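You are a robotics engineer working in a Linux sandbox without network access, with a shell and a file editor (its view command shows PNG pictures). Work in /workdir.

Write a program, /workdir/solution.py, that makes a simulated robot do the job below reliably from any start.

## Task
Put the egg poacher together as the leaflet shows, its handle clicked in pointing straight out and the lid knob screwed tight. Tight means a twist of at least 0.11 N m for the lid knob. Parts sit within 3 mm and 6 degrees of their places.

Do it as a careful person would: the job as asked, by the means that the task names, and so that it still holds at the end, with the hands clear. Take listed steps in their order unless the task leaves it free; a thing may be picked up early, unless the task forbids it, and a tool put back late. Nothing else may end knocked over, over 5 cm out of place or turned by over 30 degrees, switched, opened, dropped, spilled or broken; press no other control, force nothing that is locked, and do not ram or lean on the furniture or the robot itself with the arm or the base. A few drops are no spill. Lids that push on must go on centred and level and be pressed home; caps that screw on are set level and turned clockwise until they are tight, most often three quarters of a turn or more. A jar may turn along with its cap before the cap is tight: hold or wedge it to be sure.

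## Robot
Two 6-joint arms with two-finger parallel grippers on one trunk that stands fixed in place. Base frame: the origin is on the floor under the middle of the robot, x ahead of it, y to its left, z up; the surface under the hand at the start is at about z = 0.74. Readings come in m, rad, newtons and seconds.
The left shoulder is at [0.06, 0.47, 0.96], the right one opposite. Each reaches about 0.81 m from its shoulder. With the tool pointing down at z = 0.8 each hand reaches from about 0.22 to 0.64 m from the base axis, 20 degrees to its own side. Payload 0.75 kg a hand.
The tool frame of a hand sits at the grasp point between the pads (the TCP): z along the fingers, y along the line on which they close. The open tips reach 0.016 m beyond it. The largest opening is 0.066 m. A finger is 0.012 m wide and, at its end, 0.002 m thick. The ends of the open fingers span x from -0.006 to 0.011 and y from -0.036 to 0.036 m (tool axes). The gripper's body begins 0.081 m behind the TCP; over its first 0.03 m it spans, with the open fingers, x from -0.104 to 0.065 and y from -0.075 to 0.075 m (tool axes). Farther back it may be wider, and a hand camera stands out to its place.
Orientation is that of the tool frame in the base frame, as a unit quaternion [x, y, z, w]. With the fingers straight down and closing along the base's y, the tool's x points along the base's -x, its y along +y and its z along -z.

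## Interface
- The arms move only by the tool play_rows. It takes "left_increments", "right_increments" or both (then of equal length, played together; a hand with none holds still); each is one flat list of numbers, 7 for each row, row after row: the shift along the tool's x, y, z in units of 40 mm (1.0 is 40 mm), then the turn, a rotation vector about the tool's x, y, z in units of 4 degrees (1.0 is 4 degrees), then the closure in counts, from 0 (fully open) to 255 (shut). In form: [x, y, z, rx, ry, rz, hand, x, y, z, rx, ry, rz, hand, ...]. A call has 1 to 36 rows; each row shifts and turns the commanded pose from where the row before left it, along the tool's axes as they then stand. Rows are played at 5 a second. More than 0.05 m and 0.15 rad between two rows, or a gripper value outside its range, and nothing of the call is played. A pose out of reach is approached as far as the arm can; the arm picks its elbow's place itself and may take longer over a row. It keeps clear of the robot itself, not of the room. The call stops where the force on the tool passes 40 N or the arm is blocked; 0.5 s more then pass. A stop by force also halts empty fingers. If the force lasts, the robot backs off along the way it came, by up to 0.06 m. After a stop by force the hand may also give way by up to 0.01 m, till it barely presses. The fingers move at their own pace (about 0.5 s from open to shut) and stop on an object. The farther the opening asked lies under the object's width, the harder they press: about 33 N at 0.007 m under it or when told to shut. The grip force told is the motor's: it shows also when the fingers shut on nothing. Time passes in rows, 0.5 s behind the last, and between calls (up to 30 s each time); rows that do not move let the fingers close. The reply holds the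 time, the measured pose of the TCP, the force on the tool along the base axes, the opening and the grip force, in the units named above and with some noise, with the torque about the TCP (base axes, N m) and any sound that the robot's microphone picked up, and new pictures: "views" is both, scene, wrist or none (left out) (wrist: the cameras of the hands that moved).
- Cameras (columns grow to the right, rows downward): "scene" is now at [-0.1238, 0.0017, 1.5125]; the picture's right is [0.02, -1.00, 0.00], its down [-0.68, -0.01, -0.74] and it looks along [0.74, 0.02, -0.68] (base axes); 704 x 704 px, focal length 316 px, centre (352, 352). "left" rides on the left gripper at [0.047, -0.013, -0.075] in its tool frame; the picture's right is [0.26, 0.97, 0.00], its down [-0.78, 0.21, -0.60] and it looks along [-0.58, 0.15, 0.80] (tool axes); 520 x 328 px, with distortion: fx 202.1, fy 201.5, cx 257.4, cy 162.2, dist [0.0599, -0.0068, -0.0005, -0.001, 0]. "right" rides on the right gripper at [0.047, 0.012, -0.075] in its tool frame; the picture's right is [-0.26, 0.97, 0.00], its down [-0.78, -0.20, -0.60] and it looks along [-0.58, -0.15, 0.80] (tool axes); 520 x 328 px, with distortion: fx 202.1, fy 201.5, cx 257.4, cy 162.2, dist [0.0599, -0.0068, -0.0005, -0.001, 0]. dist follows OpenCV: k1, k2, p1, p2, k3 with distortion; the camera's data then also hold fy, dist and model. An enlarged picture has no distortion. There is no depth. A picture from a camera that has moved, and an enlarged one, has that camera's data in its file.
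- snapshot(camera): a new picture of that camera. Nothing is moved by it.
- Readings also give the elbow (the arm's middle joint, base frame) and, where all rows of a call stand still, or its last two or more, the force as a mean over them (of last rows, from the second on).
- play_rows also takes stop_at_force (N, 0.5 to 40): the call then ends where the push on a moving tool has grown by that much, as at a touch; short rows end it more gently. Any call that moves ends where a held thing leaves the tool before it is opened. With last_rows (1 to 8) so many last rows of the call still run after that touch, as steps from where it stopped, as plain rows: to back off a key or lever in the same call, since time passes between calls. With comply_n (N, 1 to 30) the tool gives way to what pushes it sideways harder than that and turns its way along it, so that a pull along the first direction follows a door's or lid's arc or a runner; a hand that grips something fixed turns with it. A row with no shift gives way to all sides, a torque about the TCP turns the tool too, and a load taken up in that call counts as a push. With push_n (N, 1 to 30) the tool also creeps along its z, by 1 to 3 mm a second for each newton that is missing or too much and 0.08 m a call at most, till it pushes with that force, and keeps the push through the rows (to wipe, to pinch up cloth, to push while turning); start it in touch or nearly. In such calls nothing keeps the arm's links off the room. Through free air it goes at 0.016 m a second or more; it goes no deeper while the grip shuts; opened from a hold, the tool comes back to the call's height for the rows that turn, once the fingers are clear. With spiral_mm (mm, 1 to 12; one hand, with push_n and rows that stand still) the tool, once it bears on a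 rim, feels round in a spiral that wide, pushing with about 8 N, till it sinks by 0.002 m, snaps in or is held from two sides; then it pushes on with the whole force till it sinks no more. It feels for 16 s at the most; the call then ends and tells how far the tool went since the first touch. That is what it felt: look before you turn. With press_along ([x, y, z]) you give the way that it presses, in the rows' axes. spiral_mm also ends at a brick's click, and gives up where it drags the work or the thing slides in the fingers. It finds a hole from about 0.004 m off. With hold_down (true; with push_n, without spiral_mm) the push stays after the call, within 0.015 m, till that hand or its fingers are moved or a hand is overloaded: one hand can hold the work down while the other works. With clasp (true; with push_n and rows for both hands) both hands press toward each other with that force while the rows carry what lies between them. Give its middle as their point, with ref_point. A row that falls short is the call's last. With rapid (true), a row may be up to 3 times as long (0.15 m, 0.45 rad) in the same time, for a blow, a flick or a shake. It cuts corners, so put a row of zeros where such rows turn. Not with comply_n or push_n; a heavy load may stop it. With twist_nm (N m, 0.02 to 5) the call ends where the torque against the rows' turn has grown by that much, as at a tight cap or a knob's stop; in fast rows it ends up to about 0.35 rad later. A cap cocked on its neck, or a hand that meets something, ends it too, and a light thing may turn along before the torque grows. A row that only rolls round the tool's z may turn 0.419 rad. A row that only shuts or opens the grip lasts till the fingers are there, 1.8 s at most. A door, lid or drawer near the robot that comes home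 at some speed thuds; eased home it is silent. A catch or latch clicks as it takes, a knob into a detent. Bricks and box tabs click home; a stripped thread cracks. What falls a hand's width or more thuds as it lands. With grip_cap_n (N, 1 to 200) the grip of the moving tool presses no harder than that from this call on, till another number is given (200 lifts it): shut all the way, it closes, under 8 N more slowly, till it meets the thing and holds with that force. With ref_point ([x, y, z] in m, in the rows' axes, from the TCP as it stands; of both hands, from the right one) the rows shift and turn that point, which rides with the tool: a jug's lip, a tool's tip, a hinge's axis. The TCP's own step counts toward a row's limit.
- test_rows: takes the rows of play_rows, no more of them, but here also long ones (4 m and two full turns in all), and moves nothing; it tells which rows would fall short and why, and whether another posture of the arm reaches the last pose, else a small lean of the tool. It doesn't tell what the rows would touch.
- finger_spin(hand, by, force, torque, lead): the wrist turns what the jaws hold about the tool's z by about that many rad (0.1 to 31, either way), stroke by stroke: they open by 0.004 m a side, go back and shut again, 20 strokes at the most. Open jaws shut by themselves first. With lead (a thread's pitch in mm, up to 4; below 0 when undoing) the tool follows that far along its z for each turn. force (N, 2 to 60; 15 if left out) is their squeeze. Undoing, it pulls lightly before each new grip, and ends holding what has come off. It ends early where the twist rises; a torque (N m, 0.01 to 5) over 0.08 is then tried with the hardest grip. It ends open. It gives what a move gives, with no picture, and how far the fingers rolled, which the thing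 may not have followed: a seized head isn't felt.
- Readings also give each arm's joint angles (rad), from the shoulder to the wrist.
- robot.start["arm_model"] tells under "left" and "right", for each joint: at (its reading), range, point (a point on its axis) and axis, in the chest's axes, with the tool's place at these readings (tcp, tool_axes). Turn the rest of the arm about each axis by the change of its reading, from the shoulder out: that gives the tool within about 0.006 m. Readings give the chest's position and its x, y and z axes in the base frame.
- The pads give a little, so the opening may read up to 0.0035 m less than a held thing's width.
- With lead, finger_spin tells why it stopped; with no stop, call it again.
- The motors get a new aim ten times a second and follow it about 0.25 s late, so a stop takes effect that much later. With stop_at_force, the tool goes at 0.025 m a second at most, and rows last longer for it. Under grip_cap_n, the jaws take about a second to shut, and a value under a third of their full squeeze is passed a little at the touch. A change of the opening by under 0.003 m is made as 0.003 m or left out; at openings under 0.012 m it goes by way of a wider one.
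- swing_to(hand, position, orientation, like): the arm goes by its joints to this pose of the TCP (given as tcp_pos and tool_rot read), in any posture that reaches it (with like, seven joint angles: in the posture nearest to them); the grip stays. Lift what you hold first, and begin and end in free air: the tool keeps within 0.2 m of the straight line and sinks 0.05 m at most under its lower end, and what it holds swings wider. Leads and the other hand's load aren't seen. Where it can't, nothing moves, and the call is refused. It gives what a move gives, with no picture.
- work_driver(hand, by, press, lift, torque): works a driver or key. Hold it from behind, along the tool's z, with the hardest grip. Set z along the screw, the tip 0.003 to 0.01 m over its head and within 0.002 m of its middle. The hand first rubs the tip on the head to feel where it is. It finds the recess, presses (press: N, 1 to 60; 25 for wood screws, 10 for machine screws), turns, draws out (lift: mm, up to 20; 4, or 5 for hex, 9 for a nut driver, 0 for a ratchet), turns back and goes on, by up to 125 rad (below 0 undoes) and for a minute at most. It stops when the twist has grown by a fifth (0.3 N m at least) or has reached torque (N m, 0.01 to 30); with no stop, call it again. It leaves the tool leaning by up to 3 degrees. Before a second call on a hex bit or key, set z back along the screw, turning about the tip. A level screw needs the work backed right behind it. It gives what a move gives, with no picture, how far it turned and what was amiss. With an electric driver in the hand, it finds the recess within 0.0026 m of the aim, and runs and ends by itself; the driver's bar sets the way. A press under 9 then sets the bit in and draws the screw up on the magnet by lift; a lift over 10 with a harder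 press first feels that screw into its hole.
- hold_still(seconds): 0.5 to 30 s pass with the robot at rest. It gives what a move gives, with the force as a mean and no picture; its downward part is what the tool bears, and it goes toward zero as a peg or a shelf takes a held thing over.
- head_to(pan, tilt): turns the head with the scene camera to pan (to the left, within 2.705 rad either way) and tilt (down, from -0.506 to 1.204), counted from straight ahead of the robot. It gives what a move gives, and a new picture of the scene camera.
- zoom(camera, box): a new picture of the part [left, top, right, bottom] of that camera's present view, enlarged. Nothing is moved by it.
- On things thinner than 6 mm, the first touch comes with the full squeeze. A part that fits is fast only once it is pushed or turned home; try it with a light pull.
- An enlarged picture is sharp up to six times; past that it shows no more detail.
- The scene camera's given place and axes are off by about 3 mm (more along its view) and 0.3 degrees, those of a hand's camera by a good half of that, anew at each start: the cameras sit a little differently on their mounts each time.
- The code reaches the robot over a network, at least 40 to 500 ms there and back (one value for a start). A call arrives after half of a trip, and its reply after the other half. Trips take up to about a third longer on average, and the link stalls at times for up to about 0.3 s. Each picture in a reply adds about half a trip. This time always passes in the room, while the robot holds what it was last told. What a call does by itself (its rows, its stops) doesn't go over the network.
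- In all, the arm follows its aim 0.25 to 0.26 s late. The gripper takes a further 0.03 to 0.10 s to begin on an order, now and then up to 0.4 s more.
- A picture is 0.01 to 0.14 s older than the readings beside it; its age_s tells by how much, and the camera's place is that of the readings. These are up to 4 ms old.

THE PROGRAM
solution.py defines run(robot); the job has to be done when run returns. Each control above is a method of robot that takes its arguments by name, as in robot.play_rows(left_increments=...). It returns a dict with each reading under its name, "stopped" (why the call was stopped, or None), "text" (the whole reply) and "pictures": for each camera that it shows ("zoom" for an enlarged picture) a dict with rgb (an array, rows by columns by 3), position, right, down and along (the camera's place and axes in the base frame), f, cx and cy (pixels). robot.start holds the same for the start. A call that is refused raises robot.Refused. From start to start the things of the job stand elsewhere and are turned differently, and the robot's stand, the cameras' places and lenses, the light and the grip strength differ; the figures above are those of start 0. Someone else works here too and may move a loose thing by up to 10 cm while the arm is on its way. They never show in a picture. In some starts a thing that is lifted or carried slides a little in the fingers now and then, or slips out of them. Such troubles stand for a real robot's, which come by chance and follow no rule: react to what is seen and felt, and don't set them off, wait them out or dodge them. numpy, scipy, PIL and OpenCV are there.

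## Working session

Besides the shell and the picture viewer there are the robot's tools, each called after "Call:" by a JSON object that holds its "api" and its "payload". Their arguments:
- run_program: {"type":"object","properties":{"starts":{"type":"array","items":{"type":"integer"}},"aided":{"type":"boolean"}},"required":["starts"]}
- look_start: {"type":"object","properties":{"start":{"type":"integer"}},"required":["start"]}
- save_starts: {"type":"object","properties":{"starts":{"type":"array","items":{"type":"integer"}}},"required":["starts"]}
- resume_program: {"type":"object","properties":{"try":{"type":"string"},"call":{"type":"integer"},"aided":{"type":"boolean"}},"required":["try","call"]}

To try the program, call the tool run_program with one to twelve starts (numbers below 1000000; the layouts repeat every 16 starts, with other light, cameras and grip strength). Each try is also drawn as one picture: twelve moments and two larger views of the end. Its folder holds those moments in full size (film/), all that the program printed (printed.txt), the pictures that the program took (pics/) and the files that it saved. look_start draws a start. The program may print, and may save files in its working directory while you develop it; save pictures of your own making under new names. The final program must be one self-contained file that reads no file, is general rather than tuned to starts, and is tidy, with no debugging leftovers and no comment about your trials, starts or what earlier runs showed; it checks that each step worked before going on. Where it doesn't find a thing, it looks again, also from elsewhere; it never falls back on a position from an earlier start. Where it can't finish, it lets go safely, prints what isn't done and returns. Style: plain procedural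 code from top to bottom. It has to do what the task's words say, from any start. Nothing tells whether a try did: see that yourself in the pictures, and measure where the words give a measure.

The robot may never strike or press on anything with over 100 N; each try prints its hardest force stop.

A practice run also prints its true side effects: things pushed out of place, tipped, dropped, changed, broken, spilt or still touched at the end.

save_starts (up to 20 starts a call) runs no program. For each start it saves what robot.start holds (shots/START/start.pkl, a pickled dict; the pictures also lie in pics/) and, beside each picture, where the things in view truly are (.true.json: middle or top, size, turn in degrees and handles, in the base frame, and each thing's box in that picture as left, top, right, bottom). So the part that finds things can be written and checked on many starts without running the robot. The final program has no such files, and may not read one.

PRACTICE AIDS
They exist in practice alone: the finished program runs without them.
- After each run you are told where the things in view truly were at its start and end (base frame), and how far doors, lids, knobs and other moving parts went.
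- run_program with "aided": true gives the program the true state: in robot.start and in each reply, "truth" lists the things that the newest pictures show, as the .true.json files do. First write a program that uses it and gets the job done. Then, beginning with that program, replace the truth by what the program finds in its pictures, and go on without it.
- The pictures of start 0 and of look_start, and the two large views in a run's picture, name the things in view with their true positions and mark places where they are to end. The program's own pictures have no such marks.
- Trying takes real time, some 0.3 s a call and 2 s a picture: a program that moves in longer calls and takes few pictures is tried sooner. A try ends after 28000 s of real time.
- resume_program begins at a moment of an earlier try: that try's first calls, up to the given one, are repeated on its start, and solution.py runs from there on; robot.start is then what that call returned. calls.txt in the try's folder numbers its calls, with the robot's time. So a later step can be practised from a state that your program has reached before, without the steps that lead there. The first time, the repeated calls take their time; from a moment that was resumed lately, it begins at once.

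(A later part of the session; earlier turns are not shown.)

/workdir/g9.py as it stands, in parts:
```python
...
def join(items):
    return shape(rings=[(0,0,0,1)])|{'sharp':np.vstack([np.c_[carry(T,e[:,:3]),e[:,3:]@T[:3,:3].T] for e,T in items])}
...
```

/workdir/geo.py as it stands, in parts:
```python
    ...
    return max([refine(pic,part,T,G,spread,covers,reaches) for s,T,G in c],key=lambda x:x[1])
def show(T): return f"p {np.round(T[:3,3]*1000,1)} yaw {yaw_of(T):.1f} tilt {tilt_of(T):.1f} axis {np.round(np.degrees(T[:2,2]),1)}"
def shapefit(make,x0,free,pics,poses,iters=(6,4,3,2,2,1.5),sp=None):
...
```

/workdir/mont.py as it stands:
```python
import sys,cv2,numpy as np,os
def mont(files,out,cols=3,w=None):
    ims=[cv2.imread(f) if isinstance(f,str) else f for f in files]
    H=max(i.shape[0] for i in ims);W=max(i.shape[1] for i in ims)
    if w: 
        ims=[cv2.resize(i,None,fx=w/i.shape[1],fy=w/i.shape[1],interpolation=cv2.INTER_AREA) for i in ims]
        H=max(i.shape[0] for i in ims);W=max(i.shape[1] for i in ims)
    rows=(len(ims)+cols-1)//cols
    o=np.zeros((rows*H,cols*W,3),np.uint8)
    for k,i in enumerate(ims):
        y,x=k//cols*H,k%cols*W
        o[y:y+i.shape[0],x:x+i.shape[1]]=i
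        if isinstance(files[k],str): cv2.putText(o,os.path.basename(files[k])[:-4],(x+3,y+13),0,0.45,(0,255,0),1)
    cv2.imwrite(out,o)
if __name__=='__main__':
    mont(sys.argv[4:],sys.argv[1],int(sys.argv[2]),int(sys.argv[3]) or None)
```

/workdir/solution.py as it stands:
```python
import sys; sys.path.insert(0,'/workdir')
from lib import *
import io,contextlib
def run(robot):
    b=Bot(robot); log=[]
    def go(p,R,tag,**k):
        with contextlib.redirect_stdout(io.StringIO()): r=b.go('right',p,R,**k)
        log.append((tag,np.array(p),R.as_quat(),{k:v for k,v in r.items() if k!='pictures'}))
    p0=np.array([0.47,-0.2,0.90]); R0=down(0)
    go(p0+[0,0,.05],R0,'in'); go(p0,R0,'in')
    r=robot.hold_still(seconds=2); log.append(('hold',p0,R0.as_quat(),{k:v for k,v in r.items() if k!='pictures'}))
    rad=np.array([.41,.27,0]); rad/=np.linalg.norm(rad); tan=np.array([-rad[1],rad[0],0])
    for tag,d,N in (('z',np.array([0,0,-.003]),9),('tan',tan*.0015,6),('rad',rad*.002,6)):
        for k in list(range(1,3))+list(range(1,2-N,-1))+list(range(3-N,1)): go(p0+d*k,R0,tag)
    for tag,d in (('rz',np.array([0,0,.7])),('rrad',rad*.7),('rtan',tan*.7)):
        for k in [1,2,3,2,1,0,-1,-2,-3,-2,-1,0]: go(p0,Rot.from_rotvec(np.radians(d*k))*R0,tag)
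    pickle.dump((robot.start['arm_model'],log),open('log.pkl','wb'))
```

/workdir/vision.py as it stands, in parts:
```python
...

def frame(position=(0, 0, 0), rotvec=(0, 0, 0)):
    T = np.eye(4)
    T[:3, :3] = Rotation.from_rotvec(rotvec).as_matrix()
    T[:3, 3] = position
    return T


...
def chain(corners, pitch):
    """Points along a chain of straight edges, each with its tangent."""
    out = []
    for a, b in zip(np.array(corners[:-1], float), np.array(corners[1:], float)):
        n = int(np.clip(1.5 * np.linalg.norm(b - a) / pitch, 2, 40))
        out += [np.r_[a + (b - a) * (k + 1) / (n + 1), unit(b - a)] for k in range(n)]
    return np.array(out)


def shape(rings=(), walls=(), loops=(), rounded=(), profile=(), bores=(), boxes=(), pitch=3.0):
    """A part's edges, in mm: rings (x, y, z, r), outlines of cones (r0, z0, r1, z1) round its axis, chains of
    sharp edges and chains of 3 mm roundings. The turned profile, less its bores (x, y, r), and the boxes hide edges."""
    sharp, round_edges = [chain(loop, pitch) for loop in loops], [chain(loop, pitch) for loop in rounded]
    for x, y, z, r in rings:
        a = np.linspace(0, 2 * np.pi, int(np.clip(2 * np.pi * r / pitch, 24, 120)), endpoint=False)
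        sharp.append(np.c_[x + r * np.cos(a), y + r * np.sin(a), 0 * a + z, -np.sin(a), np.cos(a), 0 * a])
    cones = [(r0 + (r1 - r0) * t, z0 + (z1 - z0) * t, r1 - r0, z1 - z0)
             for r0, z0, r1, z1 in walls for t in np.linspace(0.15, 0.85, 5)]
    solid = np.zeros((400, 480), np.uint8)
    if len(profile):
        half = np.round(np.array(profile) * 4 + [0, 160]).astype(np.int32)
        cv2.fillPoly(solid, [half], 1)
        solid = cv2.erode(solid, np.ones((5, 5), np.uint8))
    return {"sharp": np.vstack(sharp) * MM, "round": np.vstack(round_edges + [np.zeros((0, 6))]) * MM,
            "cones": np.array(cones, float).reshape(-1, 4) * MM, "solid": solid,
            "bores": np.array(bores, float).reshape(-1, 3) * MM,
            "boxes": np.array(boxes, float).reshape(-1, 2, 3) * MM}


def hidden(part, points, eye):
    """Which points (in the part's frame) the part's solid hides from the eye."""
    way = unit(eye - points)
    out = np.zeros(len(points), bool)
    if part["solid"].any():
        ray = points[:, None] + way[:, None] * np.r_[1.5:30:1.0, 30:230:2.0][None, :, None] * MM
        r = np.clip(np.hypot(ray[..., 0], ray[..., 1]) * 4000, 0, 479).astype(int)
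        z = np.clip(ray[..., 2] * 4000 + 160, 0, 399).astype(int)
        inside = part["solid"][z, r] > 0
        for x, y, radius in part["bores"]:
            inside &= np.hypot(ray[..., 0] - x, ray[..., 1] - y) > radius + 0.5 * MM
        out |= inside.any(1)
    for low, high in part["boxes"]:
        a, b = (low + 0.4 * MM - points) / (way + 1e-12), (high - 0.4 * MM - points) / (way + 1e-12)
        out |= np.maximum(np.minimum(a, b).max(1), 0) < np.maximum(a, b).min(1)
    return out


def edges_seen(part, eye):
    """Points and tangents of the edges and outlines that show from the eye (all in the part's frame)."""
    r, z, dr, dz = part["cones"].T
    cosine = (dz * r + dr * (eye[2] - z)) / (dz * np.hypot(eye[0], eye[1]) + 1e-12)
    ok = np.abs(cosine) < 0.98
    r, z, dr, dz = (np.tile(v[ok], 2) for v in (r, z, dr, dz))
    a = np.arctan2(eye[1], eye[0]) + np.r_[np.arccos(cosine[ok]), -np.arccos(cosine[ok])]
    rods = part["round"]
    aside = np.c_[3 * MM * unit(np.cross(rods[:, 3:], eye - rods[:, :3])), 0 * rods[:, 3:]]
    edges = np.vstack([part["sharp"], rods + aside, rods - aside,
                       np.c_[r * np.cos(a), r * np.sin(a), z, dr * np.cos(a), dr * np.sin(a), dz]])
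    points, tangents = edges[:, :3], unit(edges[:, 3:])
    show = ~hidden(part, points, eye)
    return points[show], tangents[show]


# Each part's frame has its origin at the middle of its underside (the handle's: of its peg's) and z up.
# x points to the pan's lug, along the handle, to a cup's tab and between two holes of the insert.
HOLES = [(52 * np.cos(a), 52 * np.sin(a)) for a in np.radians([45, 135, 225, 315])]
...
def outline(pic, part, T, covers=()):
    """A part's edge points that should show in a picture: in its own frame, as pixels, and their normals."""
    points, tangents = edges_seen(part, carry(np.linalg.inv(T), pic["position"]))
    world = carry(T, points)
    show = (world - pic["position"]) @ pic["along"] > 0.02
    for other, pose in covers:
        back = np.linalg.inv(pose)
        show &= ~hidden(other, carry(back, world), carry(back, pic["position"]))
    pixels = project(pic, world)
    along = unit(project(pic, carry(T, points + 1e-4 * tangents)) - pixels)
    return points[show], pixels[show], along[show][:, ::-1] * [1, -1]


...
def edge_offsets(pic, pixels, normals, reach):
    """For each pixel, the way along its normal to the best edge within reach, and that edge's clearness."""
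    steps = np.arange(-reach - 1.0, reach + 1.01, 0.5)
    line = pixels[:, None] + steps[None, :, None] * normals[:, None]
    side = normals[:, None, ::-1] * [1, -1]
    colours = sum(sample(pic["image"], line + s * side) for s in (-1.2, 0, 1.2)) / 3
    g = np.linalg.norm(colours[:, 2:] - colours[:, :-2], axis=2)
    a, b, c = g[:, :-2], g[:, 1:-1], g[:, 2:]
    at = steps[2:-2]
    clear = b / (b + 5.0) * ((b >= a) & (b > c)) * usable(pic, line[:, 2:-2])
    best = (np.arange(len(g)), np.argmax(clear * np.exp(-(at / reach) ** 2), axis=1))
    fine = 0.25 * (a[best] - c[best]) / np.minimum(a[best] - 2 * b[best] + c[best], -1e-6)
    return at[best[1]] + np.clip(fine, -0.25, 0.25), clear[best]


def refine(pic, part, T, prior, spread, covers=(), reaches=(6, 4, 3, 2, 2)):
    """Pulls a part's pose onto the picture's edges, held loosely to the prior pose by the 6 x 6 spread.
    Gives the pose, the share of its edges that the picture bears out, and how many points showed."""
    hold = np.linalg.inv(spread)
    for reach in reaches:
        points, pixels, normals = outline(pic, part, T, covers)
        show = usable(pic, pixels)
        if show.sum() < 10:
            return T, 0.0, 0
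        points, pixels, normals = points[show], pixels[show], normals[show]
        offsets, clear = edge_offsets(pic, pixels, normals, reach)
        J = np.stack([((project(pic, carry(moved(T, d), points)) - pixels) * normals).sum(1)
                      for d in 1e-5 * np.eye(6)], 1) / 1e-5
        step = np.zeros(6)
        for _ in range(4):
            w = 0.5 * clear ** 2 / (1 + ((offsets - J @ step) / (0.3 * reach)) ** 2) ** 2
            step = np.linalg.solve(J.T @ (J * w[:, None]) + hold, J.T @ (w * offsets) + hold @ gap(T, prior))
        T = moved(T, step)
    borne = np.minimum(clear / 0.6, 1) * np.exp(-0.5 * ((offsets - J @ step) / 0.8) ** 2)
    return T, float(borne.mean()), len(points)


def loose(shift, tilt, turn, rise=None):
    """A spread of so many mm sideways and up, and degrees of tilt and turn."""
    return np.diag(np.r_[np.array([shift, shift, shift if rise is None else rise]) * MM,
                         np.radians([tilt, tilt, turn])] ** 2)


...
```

View /workdir/pics/m.png

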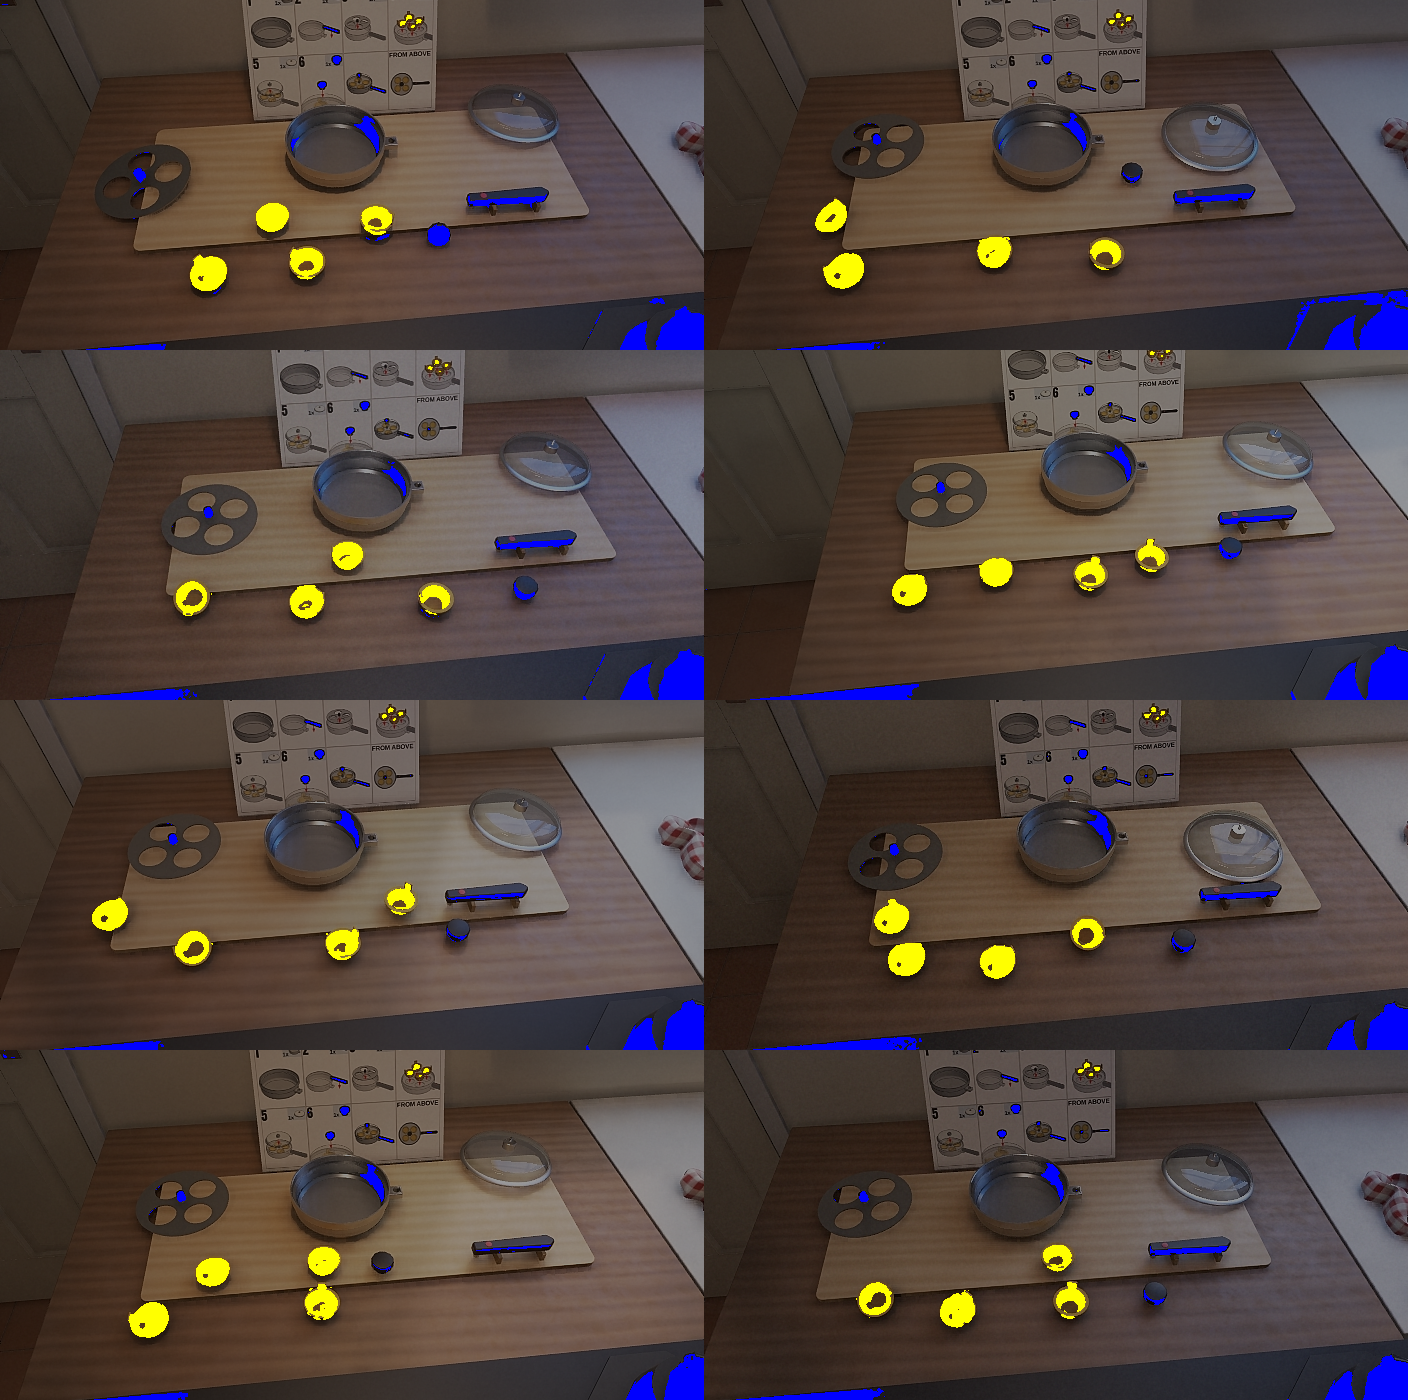

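```bash
mkdir -p /workdir/src; cd /workdir; cat > src/a_poses.py <<'E'
"""Puts the egg poacher together: handle, insert, four cups, lid and knob, in the leaflet's order.

The parts are found by fitting their edges to the cameras' pictures. The pan is drawn to where the right hand can work
on it from above, and the left hand passes over what lies out of the right hand's reach. Before each step the table
is looked over anew, so that whatever has been moved, has slipped or has not gone home is taken up again.
"""
from types import SimpleNamespace

import cv2
import numpy as np
from scipy.spatial import cKDTree
from scipy.spatial.transform import Rotation

MM = 0.001
UP = np.array([0.0, 0.0, 1.0])
TABLE = 0.74
BOARD_TOP = TABLE + 12 * MM
SHOULDER = {"left": np.array([0.06, 0.47, 0.96]), "right": np.array([0.06, -0.47, 0.96])}


# ---------------------------------------------------------------- poses

def unit(v):
    return v / np.maximum(np.linalg.norm(v, axis=-1, keepdims=True), 1e-12)


def frame(position=(0, 0, 0), rotvec=(0, 0, 0)):
    T = np.eye(4)
    T[:3, :3] = Rotation.from_rotvec(rotvec).as_matrix()
    T[:3, 3] = position
    return T


def spin(degrees, axis=UP):
    return frame(rotvec=np.radians(degrees) * np.asarray(axis))


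def heading(degrees):
    return np.array([np.cos(np.radians(degrees)), np.sin(np.radians(degrees)), 0.0])


def carry(T, points):
    return np.asarray(points, float) @ T[:3, :3].T + T[:3, 3]


def moved(T, shift=(0, 0, 0), turn=(0, 0, 0)):
    """T shifted, and turned about its own origin, both in the outer axes."""
    out = frame(T[:3, 3] + shift, turn)
    out[:3, :3] = out[:3, :3] @ T[:3, :3]
    return out


def gap(A, B):
    """The shift and the turn, in one vector, that move A to B."""
    return np.r_[B[:3, 3] - A[:3, 3], Rotation.from_matrix(B[:3, :3] @ A[:3, :3].T).as_rotvec()]


def within(outer, T):
    """T as seen from the frame outer."""
    return np.linalg.solve(outer, T)


def yaw_of(T):
    return np.degrees(np.arctan2(T[1, 0] - T[0, 1], T[0, 0] + T[1, 1]))


def tilt_of(T):
    return np.degrees(np.arccos(np.clip(T[2, 2], -1, 1)))


def levelled(T):
    return frame(T[:3, 3]) @ spin(yaw_of(T))


def wrap(degrees, period=360):
    return (degrees + period / 2) % period - period / 2
E
cat > src/b_shapes.py <<'E'


# ---------------------------------------------------------------- shapes

def chain(corners, pitch):
    """Points along a chain of straight edges, each with its tangent."""
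    out = []
    for a, b in zip(np.array(corners[:-1], float), np.array(corners[1:], float)):
        n = int(np.clip(1.5 * np.linalg.norm(b - a) / pitch, 2, 40))
        out += [np.r_[a + (b - a) * (k + 1) / (n + 1), unit(b - a)] for k in range(n)]
    return np.array(out)


def shape(rings=(), walls=(), loops=(), rounded=(), profile=(), bores=(), boxes=(), pitch=3.0, period=0):
    """A part's edges, in mm: rings (x, y, z, r), outlines of cones (r0, z0, r1, z1) round its axis, chains of
    sharp edges and chains of 3 mm roundings. The turned profile, less its bores (x, y, r), and the boxes hide edges.
    It looks the same after a turn by period degrees (0: after any turn)."""
    sharp, round_edges = [chain(loop, pitch) for loop in loops], [chain(loop, pitch) for loop in rounded]
    for x, y, z, r in rings:
        a = np.linspace(0, 2 * np.pi, int(np.clip(2 * np.pi * r / pitch, 24, 120)), endpoint=False)
        sharp.append(np.c_[x + r * np.cos(a), y + r * np.sin(a), 0 * a + z, -np.sin(a), np.cos(a), 0 * a])
    cones = [(r0 + (r1 - r0) * t, z0 + (z1 - z0) * t, r1 - r0, z1 - z0)
             for r0, z0, r1, z1 in walls for t in np.linspace(0.15, 0.85, 5)]
    solid = np.zeros((400, 480), np.uint8)
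    if len(profile):
        cv2.fillPoly(solid, [np.round(np.array(profile) * 4 + [0, 160]).astype(np.int32)], 1)
        solid = cv2.erode(solid, np.ones((5, 5), np.uint8))
    points = np.vstack(sharp + round_edges)[:, :3] * MM
    return SimpleNamespace(sharp=np.vstack(sharp) * MM, rods=np.vstack(round_edges + [np.zeros((0, 6))]) * MM,
                           cones=np.array(cones, float).reshape(-1, 4) * MM, solid=solid, period=period,
                           bores=np.array(bores, float).reshape(-1, 3) * MM,
                           boxes=np.array(boxes, float).reshape(-1, 2, 3) * MM,
                           points=points, middle=(points.min(0) + points.max(0)) / 2,
                           radius=np.ptp(points, axis=0).max() / 2)


def hidden(part, points, eye):
    """Which points (in the part's frame) the part's solid hides from the eye."""
    way = unit(eye - points)
    out = np.zeros(len(points), bool)
    if part.solid.any():
        ray = points[:, None] + way[:, None] * np.r_[1.5:30:1.0, 30:2000 * part.radius + 20:2.0][:, None] * MM
        r = np.clip(np.hypot(ray[..., 0], ray[..., 1]) * 4000, 0, 479).astype(int)
        z = np.clip(ray[..., 2] * 4000 + 160, 0, 399).astype(int)
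        inside = part.solid[z, r] > 0
        for x, y, radius in part.bores:
            inside &= np.hypot(ray[..., 0] - x, ray[..., 1] - y) > radius + 0.5 * MM
        out |= inside.any(1)
    for low, high in part.boxes:
        a, b = (low + 0.4 * MM - points) / (way + 1e-12), (high - 0.4 * MM - points) / (way + 1e-12)
        out |= np.maximum(np.minimum(a, b).max(1), 0) < np.maximum(a, b).min(1)
    return out


def edges_seen(part, eye):
    """Points and tangents of the edges and outlines that show from the eye (all in the part's frame)."""
    r, z, dr, dz = part.cones.T
    cosine = (dz * r + dr * (eye[2] - z)) / (dz * np.hypot(eye[0], eye[1]) + 1e-12)
    ok = np.abs(cosine) < 0.98
    r, z, dr, dz = (np.tile(v[ok], 2) for v in (r, z, dr, dz))
    a = np.arctan2(eye[1], eye[0]) + np.r_[np.arccos(cosine[ok]), -np.arccos(cosine[ok])]
    aside = np.c_[3 * MM * unit(np.cross(part.rods[:, 3:], eye - part.rods[:, :3])), 0 * part.rods[:, 3:]]
    edges = np.vstack([part.sharp, part.rods + aside, part.rods - aside,
                       np.c_[r * np.cos(a), r * np.sin(a), z, dr * np.cos(a), dr * np.sin(a), dz]])
    points, tangents = edges[:, :3], unit(edges[:, 3:])
    show = ~hidden(part, points, eye)
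    return points[show], tangents[show]


# Each part's frame has its origin at the middle of its underside (the handle's: of its peg's) and z up.
# x points to the pan's lug, along the handle, to a cup's tab and between two holes of the insert.
HOLES = [52 * heading(a)[:2] for a in (45, 135, 225, 315)]
HANDLE_PLAN = [(-8, -8), (33, -8), (134, -11), (143, 0), (134, 11), (33, 8), (-8, 8), (-8, -8)]
BOARD = shape(loops=[[(-160, -430, 0), (160, -430, 0), (160, 430, 0), (-160, 430, 0), (-160, -430, 0)],
                     [(-160, -430, -12), (-160, 430, -12)]])
PAN = shape(rings=[(0, 0, 58, 101.5), (0, 0, 58, 98.5), (0, 0, 42.5, 92.3), (0, 0, 3, 86), (0, 0, 40.5, 101.5),
                   (117.3, 0, 35, 7.2)],
            loops=[[(101, -11.7, z), (128, -11.7, z), (128, 11.7, z), (101, 11.7, z)] for z in (34.7, 21.3)],
            profile=[(0, 0), (88, 0), (96, 11), (96, 38), (101.5, 40.5), (101.5, 58), (98.5, 58), (98.5, 42.5),
                     (92.3, 42.5), (92.3, 10), (86, 3), (0, 3)],
            boxes=[[(100, -12, 21), (128, 12, 35)]], period=360)
HANDLE = shape(rings=[(18, 0, 32.7, 6), (0, 0, 0.5, 5.8)], walls=[(6, 0, 6, 12)],
               rounded=[[(x, y, z) for x, y in HANDLE_PLAN] for z in (15, 29)]
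               + [[(x, y, 15), (x, y, 29)] for x, y in HANDLE_PLAN[:-1] if x != 33],
               profile=[(0, 0), (6, 0), (6, 12), (0, 12)],
               boxes=[[(-10.4, -10.4, 13.5), (137, 10.4, 30.5)], [(-9.4, -9.4, 12.3), (138, 9.4, 31.7)],
                      [(70, -11.4, 13.3), (136, 11.4, 30.7)], [(105, -12.5, 13.3), (135, 12.5, 30.7)],
                      [(130, -5, 13), (142, 5, 31)]], period=360)
INSERT = shape(rings=[(x, y, z, r) for x, y, r in [(0, 0, 97)] + [(*h, 28.5) for h in HOLES] for z in (0, 3)]
               + [(0, 0, 28.5, 8.5), (0, 0, 11, 8.7)], walls=[(9, 11, 9, 28)],
               profile=[(0, 0), (97, 0), (97, 3), (4, 3), (4, 11), (9, 11), (9, 29), (0, 29)],
               bores=[(*h, 28.5) for h in HOLES], pitch=4.5, period=90)
CUP = shape(rings=[(0, 0, 27, 31.5), (0, 0, 27, 25.7), (0, 0, 2, 20), (0, 0, 10, 24.8)],
            loops=[[(r, -8, 27), (r, -8, 43.7), (r, 8, 43.7), (r, 8, 27)] for r in (27.2, 30.4)],
            profile=[(0, 0), (18, 0), (24.8, 10), (27, 25), (31.5, 25), (31.5, 27), (0, 27)],
            boxes=[[(27.2, -8, 27), (30.4, 8, 44)]], period=360)
LID = shape(rings=[(0, 0, 7, 102.5), (0, 0, 12.5, 94), (0, 0, 53.7, 13.5), (0, 0, 38.5, 13.8)],
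            walls=[(13.8, 39, 13.8, 53), (3, 54, 3, 65)],
            profile=[(0, 38), (13.8, 38), (13.8, 54), (3, 54), (3, 66), (0, 66)])
KNOB = shape(rings=[(0, 0, 27, 20.5), (0, 0, 13, 20.5), (0, 0, 0.3, 12.8)],
             walls=[(20.5, 13, 20.5, 27), (12.8, 0, 12.8, 10)],
             profile=[(0, 0), (12.8, 0), (12.8, 10), (20.5, 13), (20.5, 27), (0, 28)], pitch=2.0)
# The fingers, in the tool's frame: the outline of the open tips, and the hull of one finger from its pad outward.
FINGERTIPS = shape(loops=[[(15, 47 * s, -14), (9.2, 33.4 * s, 16), (-1.2, 33.4 * s, 16), (-6.7, 33.4 * s, -14)]
                          for s in (1, -1)], pitch=1.5)
FINGER_HULL = [(-1.5, 0, 16), (9.5, 0, 16), (9.5, 1, 16), (-17, 0, -70), (17, 0, -45), (21, 25, -40), (-17, 25, -40),
               (21, 27, -48), (17, 27, -70), (-17, 27, -70)]
E
cat > src/c_pictures.py <<'E'


# ---------------------------------------------------------------- pictures

def project(pic, points):
    d = np.asarray(points, float) - pic["position"]
    depth = np.maximum(d @ pic["along"], 0.004)
    x, y = d @ pic["right"] / depth, d @ pic["down"] / depth
    if "dist" in pic:
        k1, k2, p1, p2 = pic["dist"][:4]
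        r2 = np.minimum(x * x + y * y, 4.0)
        k = 1 + k1 * r2 + k2 * r2 * r2
        x, y = x * k + 2 * p1 * x * y + p2 * (r2 + 2 * x * x), y * k + p1 * (r2 + 2 * y * y) + 2 * p2 * x * y
    return np.stack([pic["cx"] + pic["f"] * x, pic["cy"] + pic.get("fy", pic["f"]) * y], -1)


def sample(image, pixels):
    flat = pixels.reshape(-1, pixels.shape[-2], 2).astype(np.float32)
    out = cv2.remap(image, flat, None, cv2.INTER_LINEAR, borderMode=cv2.BORDER_REPLICATE)
    return out.reshape(pixels.shape[:-1] + image.shape[2:])


def prepare(pic):
    """A copy of a picture with what the edge search needs; "free" marks the pixels that may be used."""
    image = 16 * np.sqrt(pic["rgb"].astype(np.float32) + 4)
    soft = cv2.GaussianBlur(image, (0, 0), 1.2)
    gx, gy = cv2.Sobel(soft, -1, 1, 0, scale=1 / 8), cv2.Sobel(soft, -1, 0, 1, scale=1 / 8)
    return {**pic, **{key: np.array(pic[key], float) for key in ("position", "right", "down", "along")},
            "image": cv2.GaussianBlur(image, (0, 0), 0.7),
            "tensor": np.dstack([(gx * gx).sum(2), (gx * gy).sum(2), (gy * gy).sum(2)]),
            "free": np.pad(np.ones(np.subtract(image.shape[:2], 6), np.uint8), 3)}


def usable(pic, pixels):
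    rows, columns = pic["free"].shape
    return pic["free"][np.clip(pixels[..., 1], 0, rows - 1).astype(int),
                       np.clip(pixels[..., 0], 0, columns - 1).astype(int)] > 0


def blot(pic, mask, points):
    """Clears the pixels of a mask that the hull of some points takes up in a picture."""
    points = points[(points - pic["position"]) @ pic["along"] > 0.008]
    if len(points):
        hull = cv2.convexHull(project(pic, points).astype(np.int32))
        cv2.fillPoly(mask, [hull], 0)
        cv2.polylines(mask, [hull], True, 0, 7)


def outline(pic, part, T, covers=()):
    """A part's edge points that should show in a picture: in its own frame, as pixels, and their normals."""
    points, tangents = edges_seen(part, carry(np.linalg.inv(T), pic["position"]))
    world = carry(T, points)
    show = (world - pic["position"]) @ pic["along"] > 0.02
    for other, pose in covers:
        back = np.linalg.inv(pose)
        show &= ~hidden(other, carry(back, world), carry(back, pic["position"]))
    pixels = project(pic, world)
    along = unit(project(pic, carry(T, points + 1e-4 * tangents)) - pixels)
    return points[show], pixels[show], along[show][:, ::-1] * [1, -1]


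def edge_strength(pic, pixels, normals):
    """From 0 to 1: how clearly edges with these normals run through each set of pixels."""
    xx, xy, yy = np.moveaxis(sample(pic["tensor"], pixels), -1, 0)
    across = xx * normals[..., 0] ** 2 + 2 * xy * normals[..., 0] * normals[..., 1] + yy * normals[..., 1] ** 2
    g = np.maximum(np.sqrt(np.maximum(across, 0)) - 1.5 * np.sqrt(np.maximum(xx + yy - across, 0)), 0)
    show = usable(pic, pixels)
    return ((g / (g + 3.0) * show).sum(-1) + 1) / (show.sum(-1) + 12)


def edge_offsets(pic, pixels, normals, reach):
    """For each pixel, the way along its normal to the best edge within reach, and that edge's clearness."""
    steps = np.arange(-reach - 1.0, reach + 1.01, 0.5)
    line = pixels[:, None] + steps[None, :, None] * normals[:, None]
    side = normals[:, None, ::-1] * [1, -1]
    colours = sum(sample(pic["image"], line + s * side) for s in (-1.2, 0, 1.2)) / 3
    g = np.linalg.norm(colours[:, 2:] - colours[:, :-2], axis=2)
    a, b, c = g[:, :-2], g[:, 1:-1], g[:, 2:]
    at = steps[2:-2]
    clear = b / (b + 5.0) * ((b >= a) & (b > c)) * usable(pic, line[:, 2:-2])
    best = (np.arange(len(g)), np.argmax(clear * np.exp(-(at / reach) ** 2), axis=1))
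    fine = 0.25 * (a[best] - c[best]) / np.minimum(a[best] - 2 * b[best] + c[best], -1e-6)
    return at[best[1]] + np.clip(fine, -0.25, 0.25), clear[best]


def loose(shift, tilt, turn, rise=None):
    """A spread of so many mm sideways and up, and degrees of tilt and turn."""
    return np.diag(np.r_[np.array([shift, shift, shift if rise is None else rise]) * MM,
                         np.radians([tilt, tilt, turn])] ** 2)


def refine(pic, part, T, prior, spread, covers=(), reaches=(6, 4, 3, 2, 2)):
    """Pulls a part's pose onto the picture's edges, held loosely to the prior pose by the 6 x 6 spread.
    The fit holds the pose, its spread, and as its score the share of the edges that the picture bears out."""
    hold = np.linalg.inv(spread)
    for reach in reaches:
        points, pixels, normals = outline(pic, part, T, covers)
        show = usable(pic, pixels)
        if show.sum() < 10:
            return SimpleNamespace(pose=T, spread=spread, score=0.0)
        points, pixels, normals = points[show], pixels[show], normals[show]
        offsets, clear = edge_offsets(pic, pixels, normals, reach)
        arms = points @ T[:3, :3].T
        rates = np.stack([((project(pic, T[:3, 3] + arms + d) - pixels) * normals).sum(1)
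                          for d in 1e-5 * np.eye(3)], 1) / 1e-5
        J = np.c_[rates, np.cross(arms, rates)]
        pull, step = hold @ gap(T, prior), np.zeros(6)
        for _ in range(4):
            w = 0.5 * clear ** 2 / (1 + ((offsets - J @ step) / (0.3 * reach)) ** 2) ** 2
            firm = J.T @ (J * w[:, None]) + hold
            step = np.linalg.solve(firm, J.T @ (w * offsets) + pull)
        T = moved(T, step[:3], step[3:])
    borne = np.minimum(clear / 0.6, 1) * np.exp(-0.5 * ((offsets - J @ step) / 0.8) ** 2)
    return SimpleNamespace(pose=T, spread=np.linalg.inv(firm), score=borne.sum() / (len(borne) + 4))


def grid(half_x, half_y, stride):
    """Level shifts in rows and columns, up to so far each way."""
    xs, ys = (np.arange(-round(half / stride), round(half / stride) + 1) * stride for half in (half_x, half_y))
    return np.stack(np.meshgrid(xs, ys, [0.0], indexing="ij"), -1)[:, :, 0]


def peaks(score, size, keep):
    """The rows and columns of the highest few local maxima."""
    score = score.astype(np.float32)
    found = np.argwhere(score >= cv2.dilate(score, np.ones((size, size), np.uint8)))
    return sorted(map(tuple, found), key=lambda k: -score[k])[:keep]


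def sweep(pic, part, T, half_x, half_y, covers=(), keep=2):
    """The best few places for a part as it slides level by up to so far from T, with their scores."""
    points, _, normals = outline(pic, part, T, covers)
    if len(points) < 10:
        return []
    pick = slice(None, None, max(1, len(points) // 80))
    world = carry(T, points[pick])
    stride = max(1.8 * np.linalg.norm(world.mean(0) - pic["position"]) / pic["f"], min(half_x / 16, 4 * MM))
    shifts = grid(half_x, half_y, stride)
    score = np.vstack([edge_strength(pic, project(pic, rows[:, :, None] + world), normals[pick])
                       for rows in np.array_split(shifts, 1 + shifts.size // 12000)])
    return [(score[k], moved(T, shifts[k])) for k in peaks(score, 5, keep)]


def locate(pic, part, guesses, radius, spread, covers=(), keep=5):
    """The best fit of a part that lies within radius of one of the guessed poses."""
    starts = sorted(((score, T) for guess in guesses for score, T in sweep(pic, part, guess, radius, radius, covers)),
                    key=lambda start: -start[0])[:keep]
    fits = [refine(pic, part, T, T, spread, covers) for _, T in starts]
    return max(fits + [SimpleNamespace(pose=guesses[0], spread=spread, score=0.0)], key=lambda fit: fit.score)


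def best_turn(pic, part, fit, spread, covers=()):
    """The fit, or a better one with the part turned about its own axis."""
    if not part.period or part is HANDLE:
        return fit
    turned = [fit.pose @ spin(a) for a in np.arange(0, part.period, part.period / 60)]
    views = [outline(pic, part, T, covers)[1:] for T in turned]
    if min(len(pixels) for pixels, _ in views) < 10:
        return fit
    score = np.array([edge_strength(pic, *view) for view in views])
    fits = [refine(pic, part, turned[k], turned[k], spread, covers, (4, 3, 2, 2)) for k, _ in peaks(score[:, None], 5, 3)]
    return max(fits + [fit], key=lambda fit: fit.score)
E
cat > build.py <<'E'
import glob,sys
src=''.join(open(f).read() for f in sorted(glob.glob('/workdir/src/[a-y]_*.py')))
open('/workdir/main.py','w').write(src)
if len(sys.argv)>1:
    open('/workdir/solution.py','w').write(src+('' if sys.argv[1]=='final' else '\n\n'+open('/workdir/dev_tail.py').read()+(open(sys.argv[1]).read() if sys.argv[1]!='dev' else '')))
E
python3 build.py
cat > dv.py <<'E'
from main import *
import pickle,time
from mont import mont
np.set_printoptions(precision=3,suppress=True,linewidth=200)
def load(f): return pickle.load(open(f,'rb'))
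def getpic(f): return prepare(load(f)['pic'])
def show(T): return f"p {np.round(T[:3,3]*1000,1)} yaw {yaw_of(T):.1f} tilt {tilt_of(T):.1f} axis {np.round(np.degrees(T[:2,2]),1)}"
def over(pic,items,s=1,covers=(),crop=None,text=None):
    im=np.ascontiguousarray(pic['rgb'][:,:,::-1])
    im=cv2.resize(im,None,fx=s,fy=s,interpolation=cv2.INTER_CUBIC) if s!=1 else im.copy()
    allp=[]
    for k,(part,T) in enumerate(items):
        P,u,n=outline(pic,part,T,covers)
        ok=usable(pic,u); allp.append(u)
        for v,o in zip(u,ok):
            if abs(v).max()<2000: cv2.circle(im,tuple(int(round(((x+.5)*s-.5)*16)) for x in v),12,[(0,255,0),(255,255,0),(255,0,255)][k%3] if o else (0,0,255),-1,cv2.LINE_AA,4)
    if crop and sum(map(len,allp)):
        u=np.vstack(allp)*s; lo=np.maximum(u.min(0)-crop,0).astype(int); hi=(u.max(0)+crop).astype(int)
        if lo[0]<im.shape[1]-5 and lo[1]<im.shape[0]-5 and hi.min()>5: im=im[lo[1]:hi[1],lo[0]:hi[0]].copy()
    if text: cv2.putText(im,text,(3,13),0,0.45,(0,0,0),3); cv2.putText(im,text,(3,13),0,0.45,(0,255,0),1)
    return im
E
cat > t1.py <<'E'
from dv import *
out=[]
for s in (0,2,4,5,6,9,10,11):
    p=getpic(f'runs/007_start{s}/over.pkl'); tr=load(f'runs/007_start{s}/scene.pkl')['truth']
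    t0=time.time()
    c=sweep(p,BOARD,frame([.56,-.13,BOARD_TOP]),.12,.2,keep=4)
    b=max([refine(p,BOARD,T,T,loose(20,.1,2,.5)) for _,T in c],key=lambda f:f.score)
    h=[t for t in tr if t['name']=='pan handle'][0]['centre']
    print(s,'board',np.round([x[0] for x in c],2),round(b.score,2),show(b.pose),np.array(h)+[.125,.268,0],round(time.time()-t0,1))
    items=[(BOARD,b.pose)]
    for nm,part,y in(('pan',PAN,-.1),('insert',INSERT,.2),('lid',LID,-.45)):
        t0=time.time()
        c=sum([sweep(p,part,frame([.52,yy,BOARD_TOP])@spin(-90),.26,.2,keep=3) for yy in(-.5,-.1,.3)],[]); c=sorted(c,key=lambda x:-x[0])[:5]
        t=[t['centre'] for t in tr if t['name'].endswith(nm)]
        print('  ',nm,t,[(round(float(a),2),tuple(T[:2,3].round(2).tolist())) for a,T in c],round(time.time()-t0,1))
    out.append(over(p,items)[150:500])
mont(out[:4],'pics/m.png',2,704)
E
python3 t1.py
```

```text
0 board [0.66 0.54 0.46 0.46] 0.83 p [ 545.1 -109.4  752. ] yaw -0.2 tilt 0.0 axis [ 0. -0.] [ 0.55  -0.12   0.775] 0.0
   pan [] [(0.59, (0.58, -0.06)), (0.41, (0.55, -0.06)), (0.38, (0.63, -0.46)), (0.37, (0.6, -0.07)), (0.28, (0.51, 0.31))] 0.2
   insert [[0.562, 0.318, 0.766]] [(0.36, (0.69, -0.49)), (0.36, (0.56, 0.33)), (0.31, (0.66, -0.48)), (0.28, (0.59, -0.06)), (0.28, (0.6, -0.07))] 0.2
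   lid [[0.683, -0.492, 0.782]] [(0.48, (0.58, -0.06)), (0.48, (0.67, -0.48)), (0.42, (0.55, 0.32)), (0.4, (0.62, -0.07)), (0.4, (0.64, -0.08))] 0.2
2 board [0.64 0.53 0.43 0.42] 0.86 p [ 549.4 -116.5  752. ] yaw 0.2 tilt 0.0 axis [-0. -0.] [ 0.55  -0.12   0.775] 0.0
   pan [] [(0.57, (0.59, -0.07)), (0.45, (0.56, -0.41)), (0.38, (0.61, -0.07)), (0.38, (0.57, -0.41)), (0.38, (0.56, -0.07))] 0.2
   insert [[0.655, 0.273, 0.766]] [(0.54, (0.65, 0.28)), (0.35, (0.61, -0.44)), (0.35, (0.59, -0.44)), (0.28, (0.58, -0.06)), (0.27, (0.6, -0.07))] 0.2
   lid [[0.6, -0.44, 0.785]] [(0.57, (0.59, -0.43)), (0.57, (0.6, -0.44)), (0.44, (0.58, -0.07)), (0.42, (0.62, -0.08)), (0.4, (0.64, 0.28))] 0.2
4 board [0.62 0.58 0.45 0.45] 0.71 p [ 555.  -168.9  752.1] yaw 0.2 tilt 0.0 axis [-0.  0.] [ 0.55  -0.17   0.775] 0.0
   pan [] [(0.57, (0.6, -0.12)), (0.39, (0.56, -0.12)), (0.38, (0.58, -0.11)), (0.38, (0.64, -0.52)), (0.36, (0.62, -0.51))] 0.2
   insert [[0.574, 0.191, 0.766]] [(0.41, (0.58, 0.2)), (0.33, (0.69, -0.56)), (0.3, (0.66, -0.56)), (0.28, (0.65, -0.54)), (0.28, (0.59, -0.11))] 0.2
   lid [[0.667, -0.557, 0.782]] [(0.47, (0.59, -0.12)), (0.44, (0.68, -0.56)), (0.44, (0.67, -0.54)), (0.43, (0.57, 0.2)), (0.42, (0.63, -0.12))] 0.2
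5 board [0.53 0.42 0.42 0.4 ] 0.71 p [ 610.4 -228.5  752.1] yaw 0.8 tilt 0.0 axis [-0.  0.] [ 0.6   -0.22   0.775] 0.0
   pan [] [(0.55, (0.65, -0.18)), (0.4, (0.61, -0.16)), (0.38, (0.63, -0.18)), (0.35, (0.65, -0.58)), (0.35, (0.6, 0.13))] 0.2
   insert [[0.639, 0.143, 0.766]] [(0.73, (0.64, 0.14)), (0.36, (0.71, -0.62)), (0.3, (0.64, -0.17)), (0.3, (0.66, -0.18)), (0.29, (0.57, 0.14))] 0.2
   lid [[0.687, -0.604, 0.784]] [(0.48, (0.65, -0.18)), (0.48, (0.63, 0.14)), (0.46, (0.71, -0.61)), (0.43, (0.68, -0.18)), (0.39, (0.69, -0.6))] 0.2
6 board [0.53 0.52 0.49 0.4 ] 0.64 p [555.3 -74.5 752. ] yaw 0.3 tilt 0.0 axis [-0.  0.] [ 0.55  -0.07   0.775] 0.0
   pan [] [(0.57, (0.6, -0.02)), (0.36, (0.61, -0.46)), (0.36, (0.57, -0.03)), (0.35, (0.56, -0.02)), (0.35, (0.62, -0.46))] 0.2
   insert [[0.648, 0.272, 0.766]] [(0.53, (0.65, 0.28)), (0.36, (0.66, -0.48)), (0.28, (0.63, -0.47)), (0.27, (0.61, -0.02)), (0.27, (0.64, -0.03))] 0.2
   lid [[0.644, -0.475, 0.783]] [(0.47, (0.66, -0.48)), (0.43, (0.59, -0.02)), (0.43, (0.64, -0.47)), (0.41, (0.64, 0.27)), (0.4, (0.63, -0.02))] 0.2
9 board [0.67 0.54 0.44 0.43] 0.69 p [ 552.3 -332.1  752. ] yaw 0.1 tilt 0.0 axis [-0. -0.] [ 0.55  -0.17   0.775] 0.0
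   pan [] [(0.54, (0.59, -0.12)), (0.48, (0.52, -0.45)), (0.43, (0.54, -0.45)), (0.37, (0.57, -0.12)), (0.34, (0.61, -0.12))] 0.2
   insert [[0.615, 0.231, 0.766]] [(0.52, (0.62, 0.24)), (0.39, (0.58, -0.49)), (0.28, (0.54, -0.49)), (0.27, (0.54, -0.47)), (0.26, (0.59, -0.11))] 0.2
   lid [[0.567, -0.479, 0.785]] [(0.65, (0.57, -0.48)), (0.42, (0.61, 0.24)), (0.42, (0.54, -0.49)), (0.4, (0.62, -0.13)), (0.39, (0.59, -0.12))] 0.2
10 board [0.68 0.57 0.43 0.42] 0.85 p [ 546.4 -122.2  751.8] yaw 0.3 tilt 0.0 axis [ 0. -0.] [ 0.55  -0.12   0.775] 0.0
   pan [] [(0.54, (0.58, -0.08)), (0.36, (0.55, -0.06)), (0.36, (0.55, -0.08)), (0.35, (0.63, -0.44)), (0.32, (0.66, -0.44))] 0.2
   insert [[0.637, 0.258, 0.766]] [(0.67, (0.63, 0.26)), (0.33, (0.7, -0.48)), (0.29, (0.58, -0.07)), (0.29, (0.39, -0.06)), (0.28, (0.55, 0.26))] 0.2
   lid [[0.696, -0.466, 0.784]] [(0.43, (0.58, -0.08)), (0.42, (0.62, 0.26)), (0.4, (0.7, -0.47)), (0.38, (0.64, -0.08)), (0.36, (0.68, -0.46))] 0.2
11 board [0.6  0.56 0.43 0.43] 0.8 p [551.7 -69.8 751.8] yaw -0.1 tilt 0.0 axis [-0. -0.] [ 0.55  -0.07   0.775] 0.0
   pan [] [(0.56, (0.59, -0.02)), (0.36, (0.62, -0.43)), (0.35, (0.6, -0.42)), (0.34, (0.58, -0.42)), (0.33, (0.56, -0.03))] 0.2
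   insert [[0.629, 0.301, 0.766]] [(0.49, (0.63, 0.3)), (0.37, (0.65, -0.45)), (0.31, (0.62, -0.43)), (0.28, (0.64, -0.44)), (0.28, (0.64, -0.03))] 0.2
   lid [[0.642, -0.448, 0.784]] [(0.48, (0.64, -0.45)), (0.42, (0.63, -0.44)), (0.39, (0.62, 0.3)), (0.39, (0.62, -0.03)), (0.38, (0.61, -0.43))] 0.2
```

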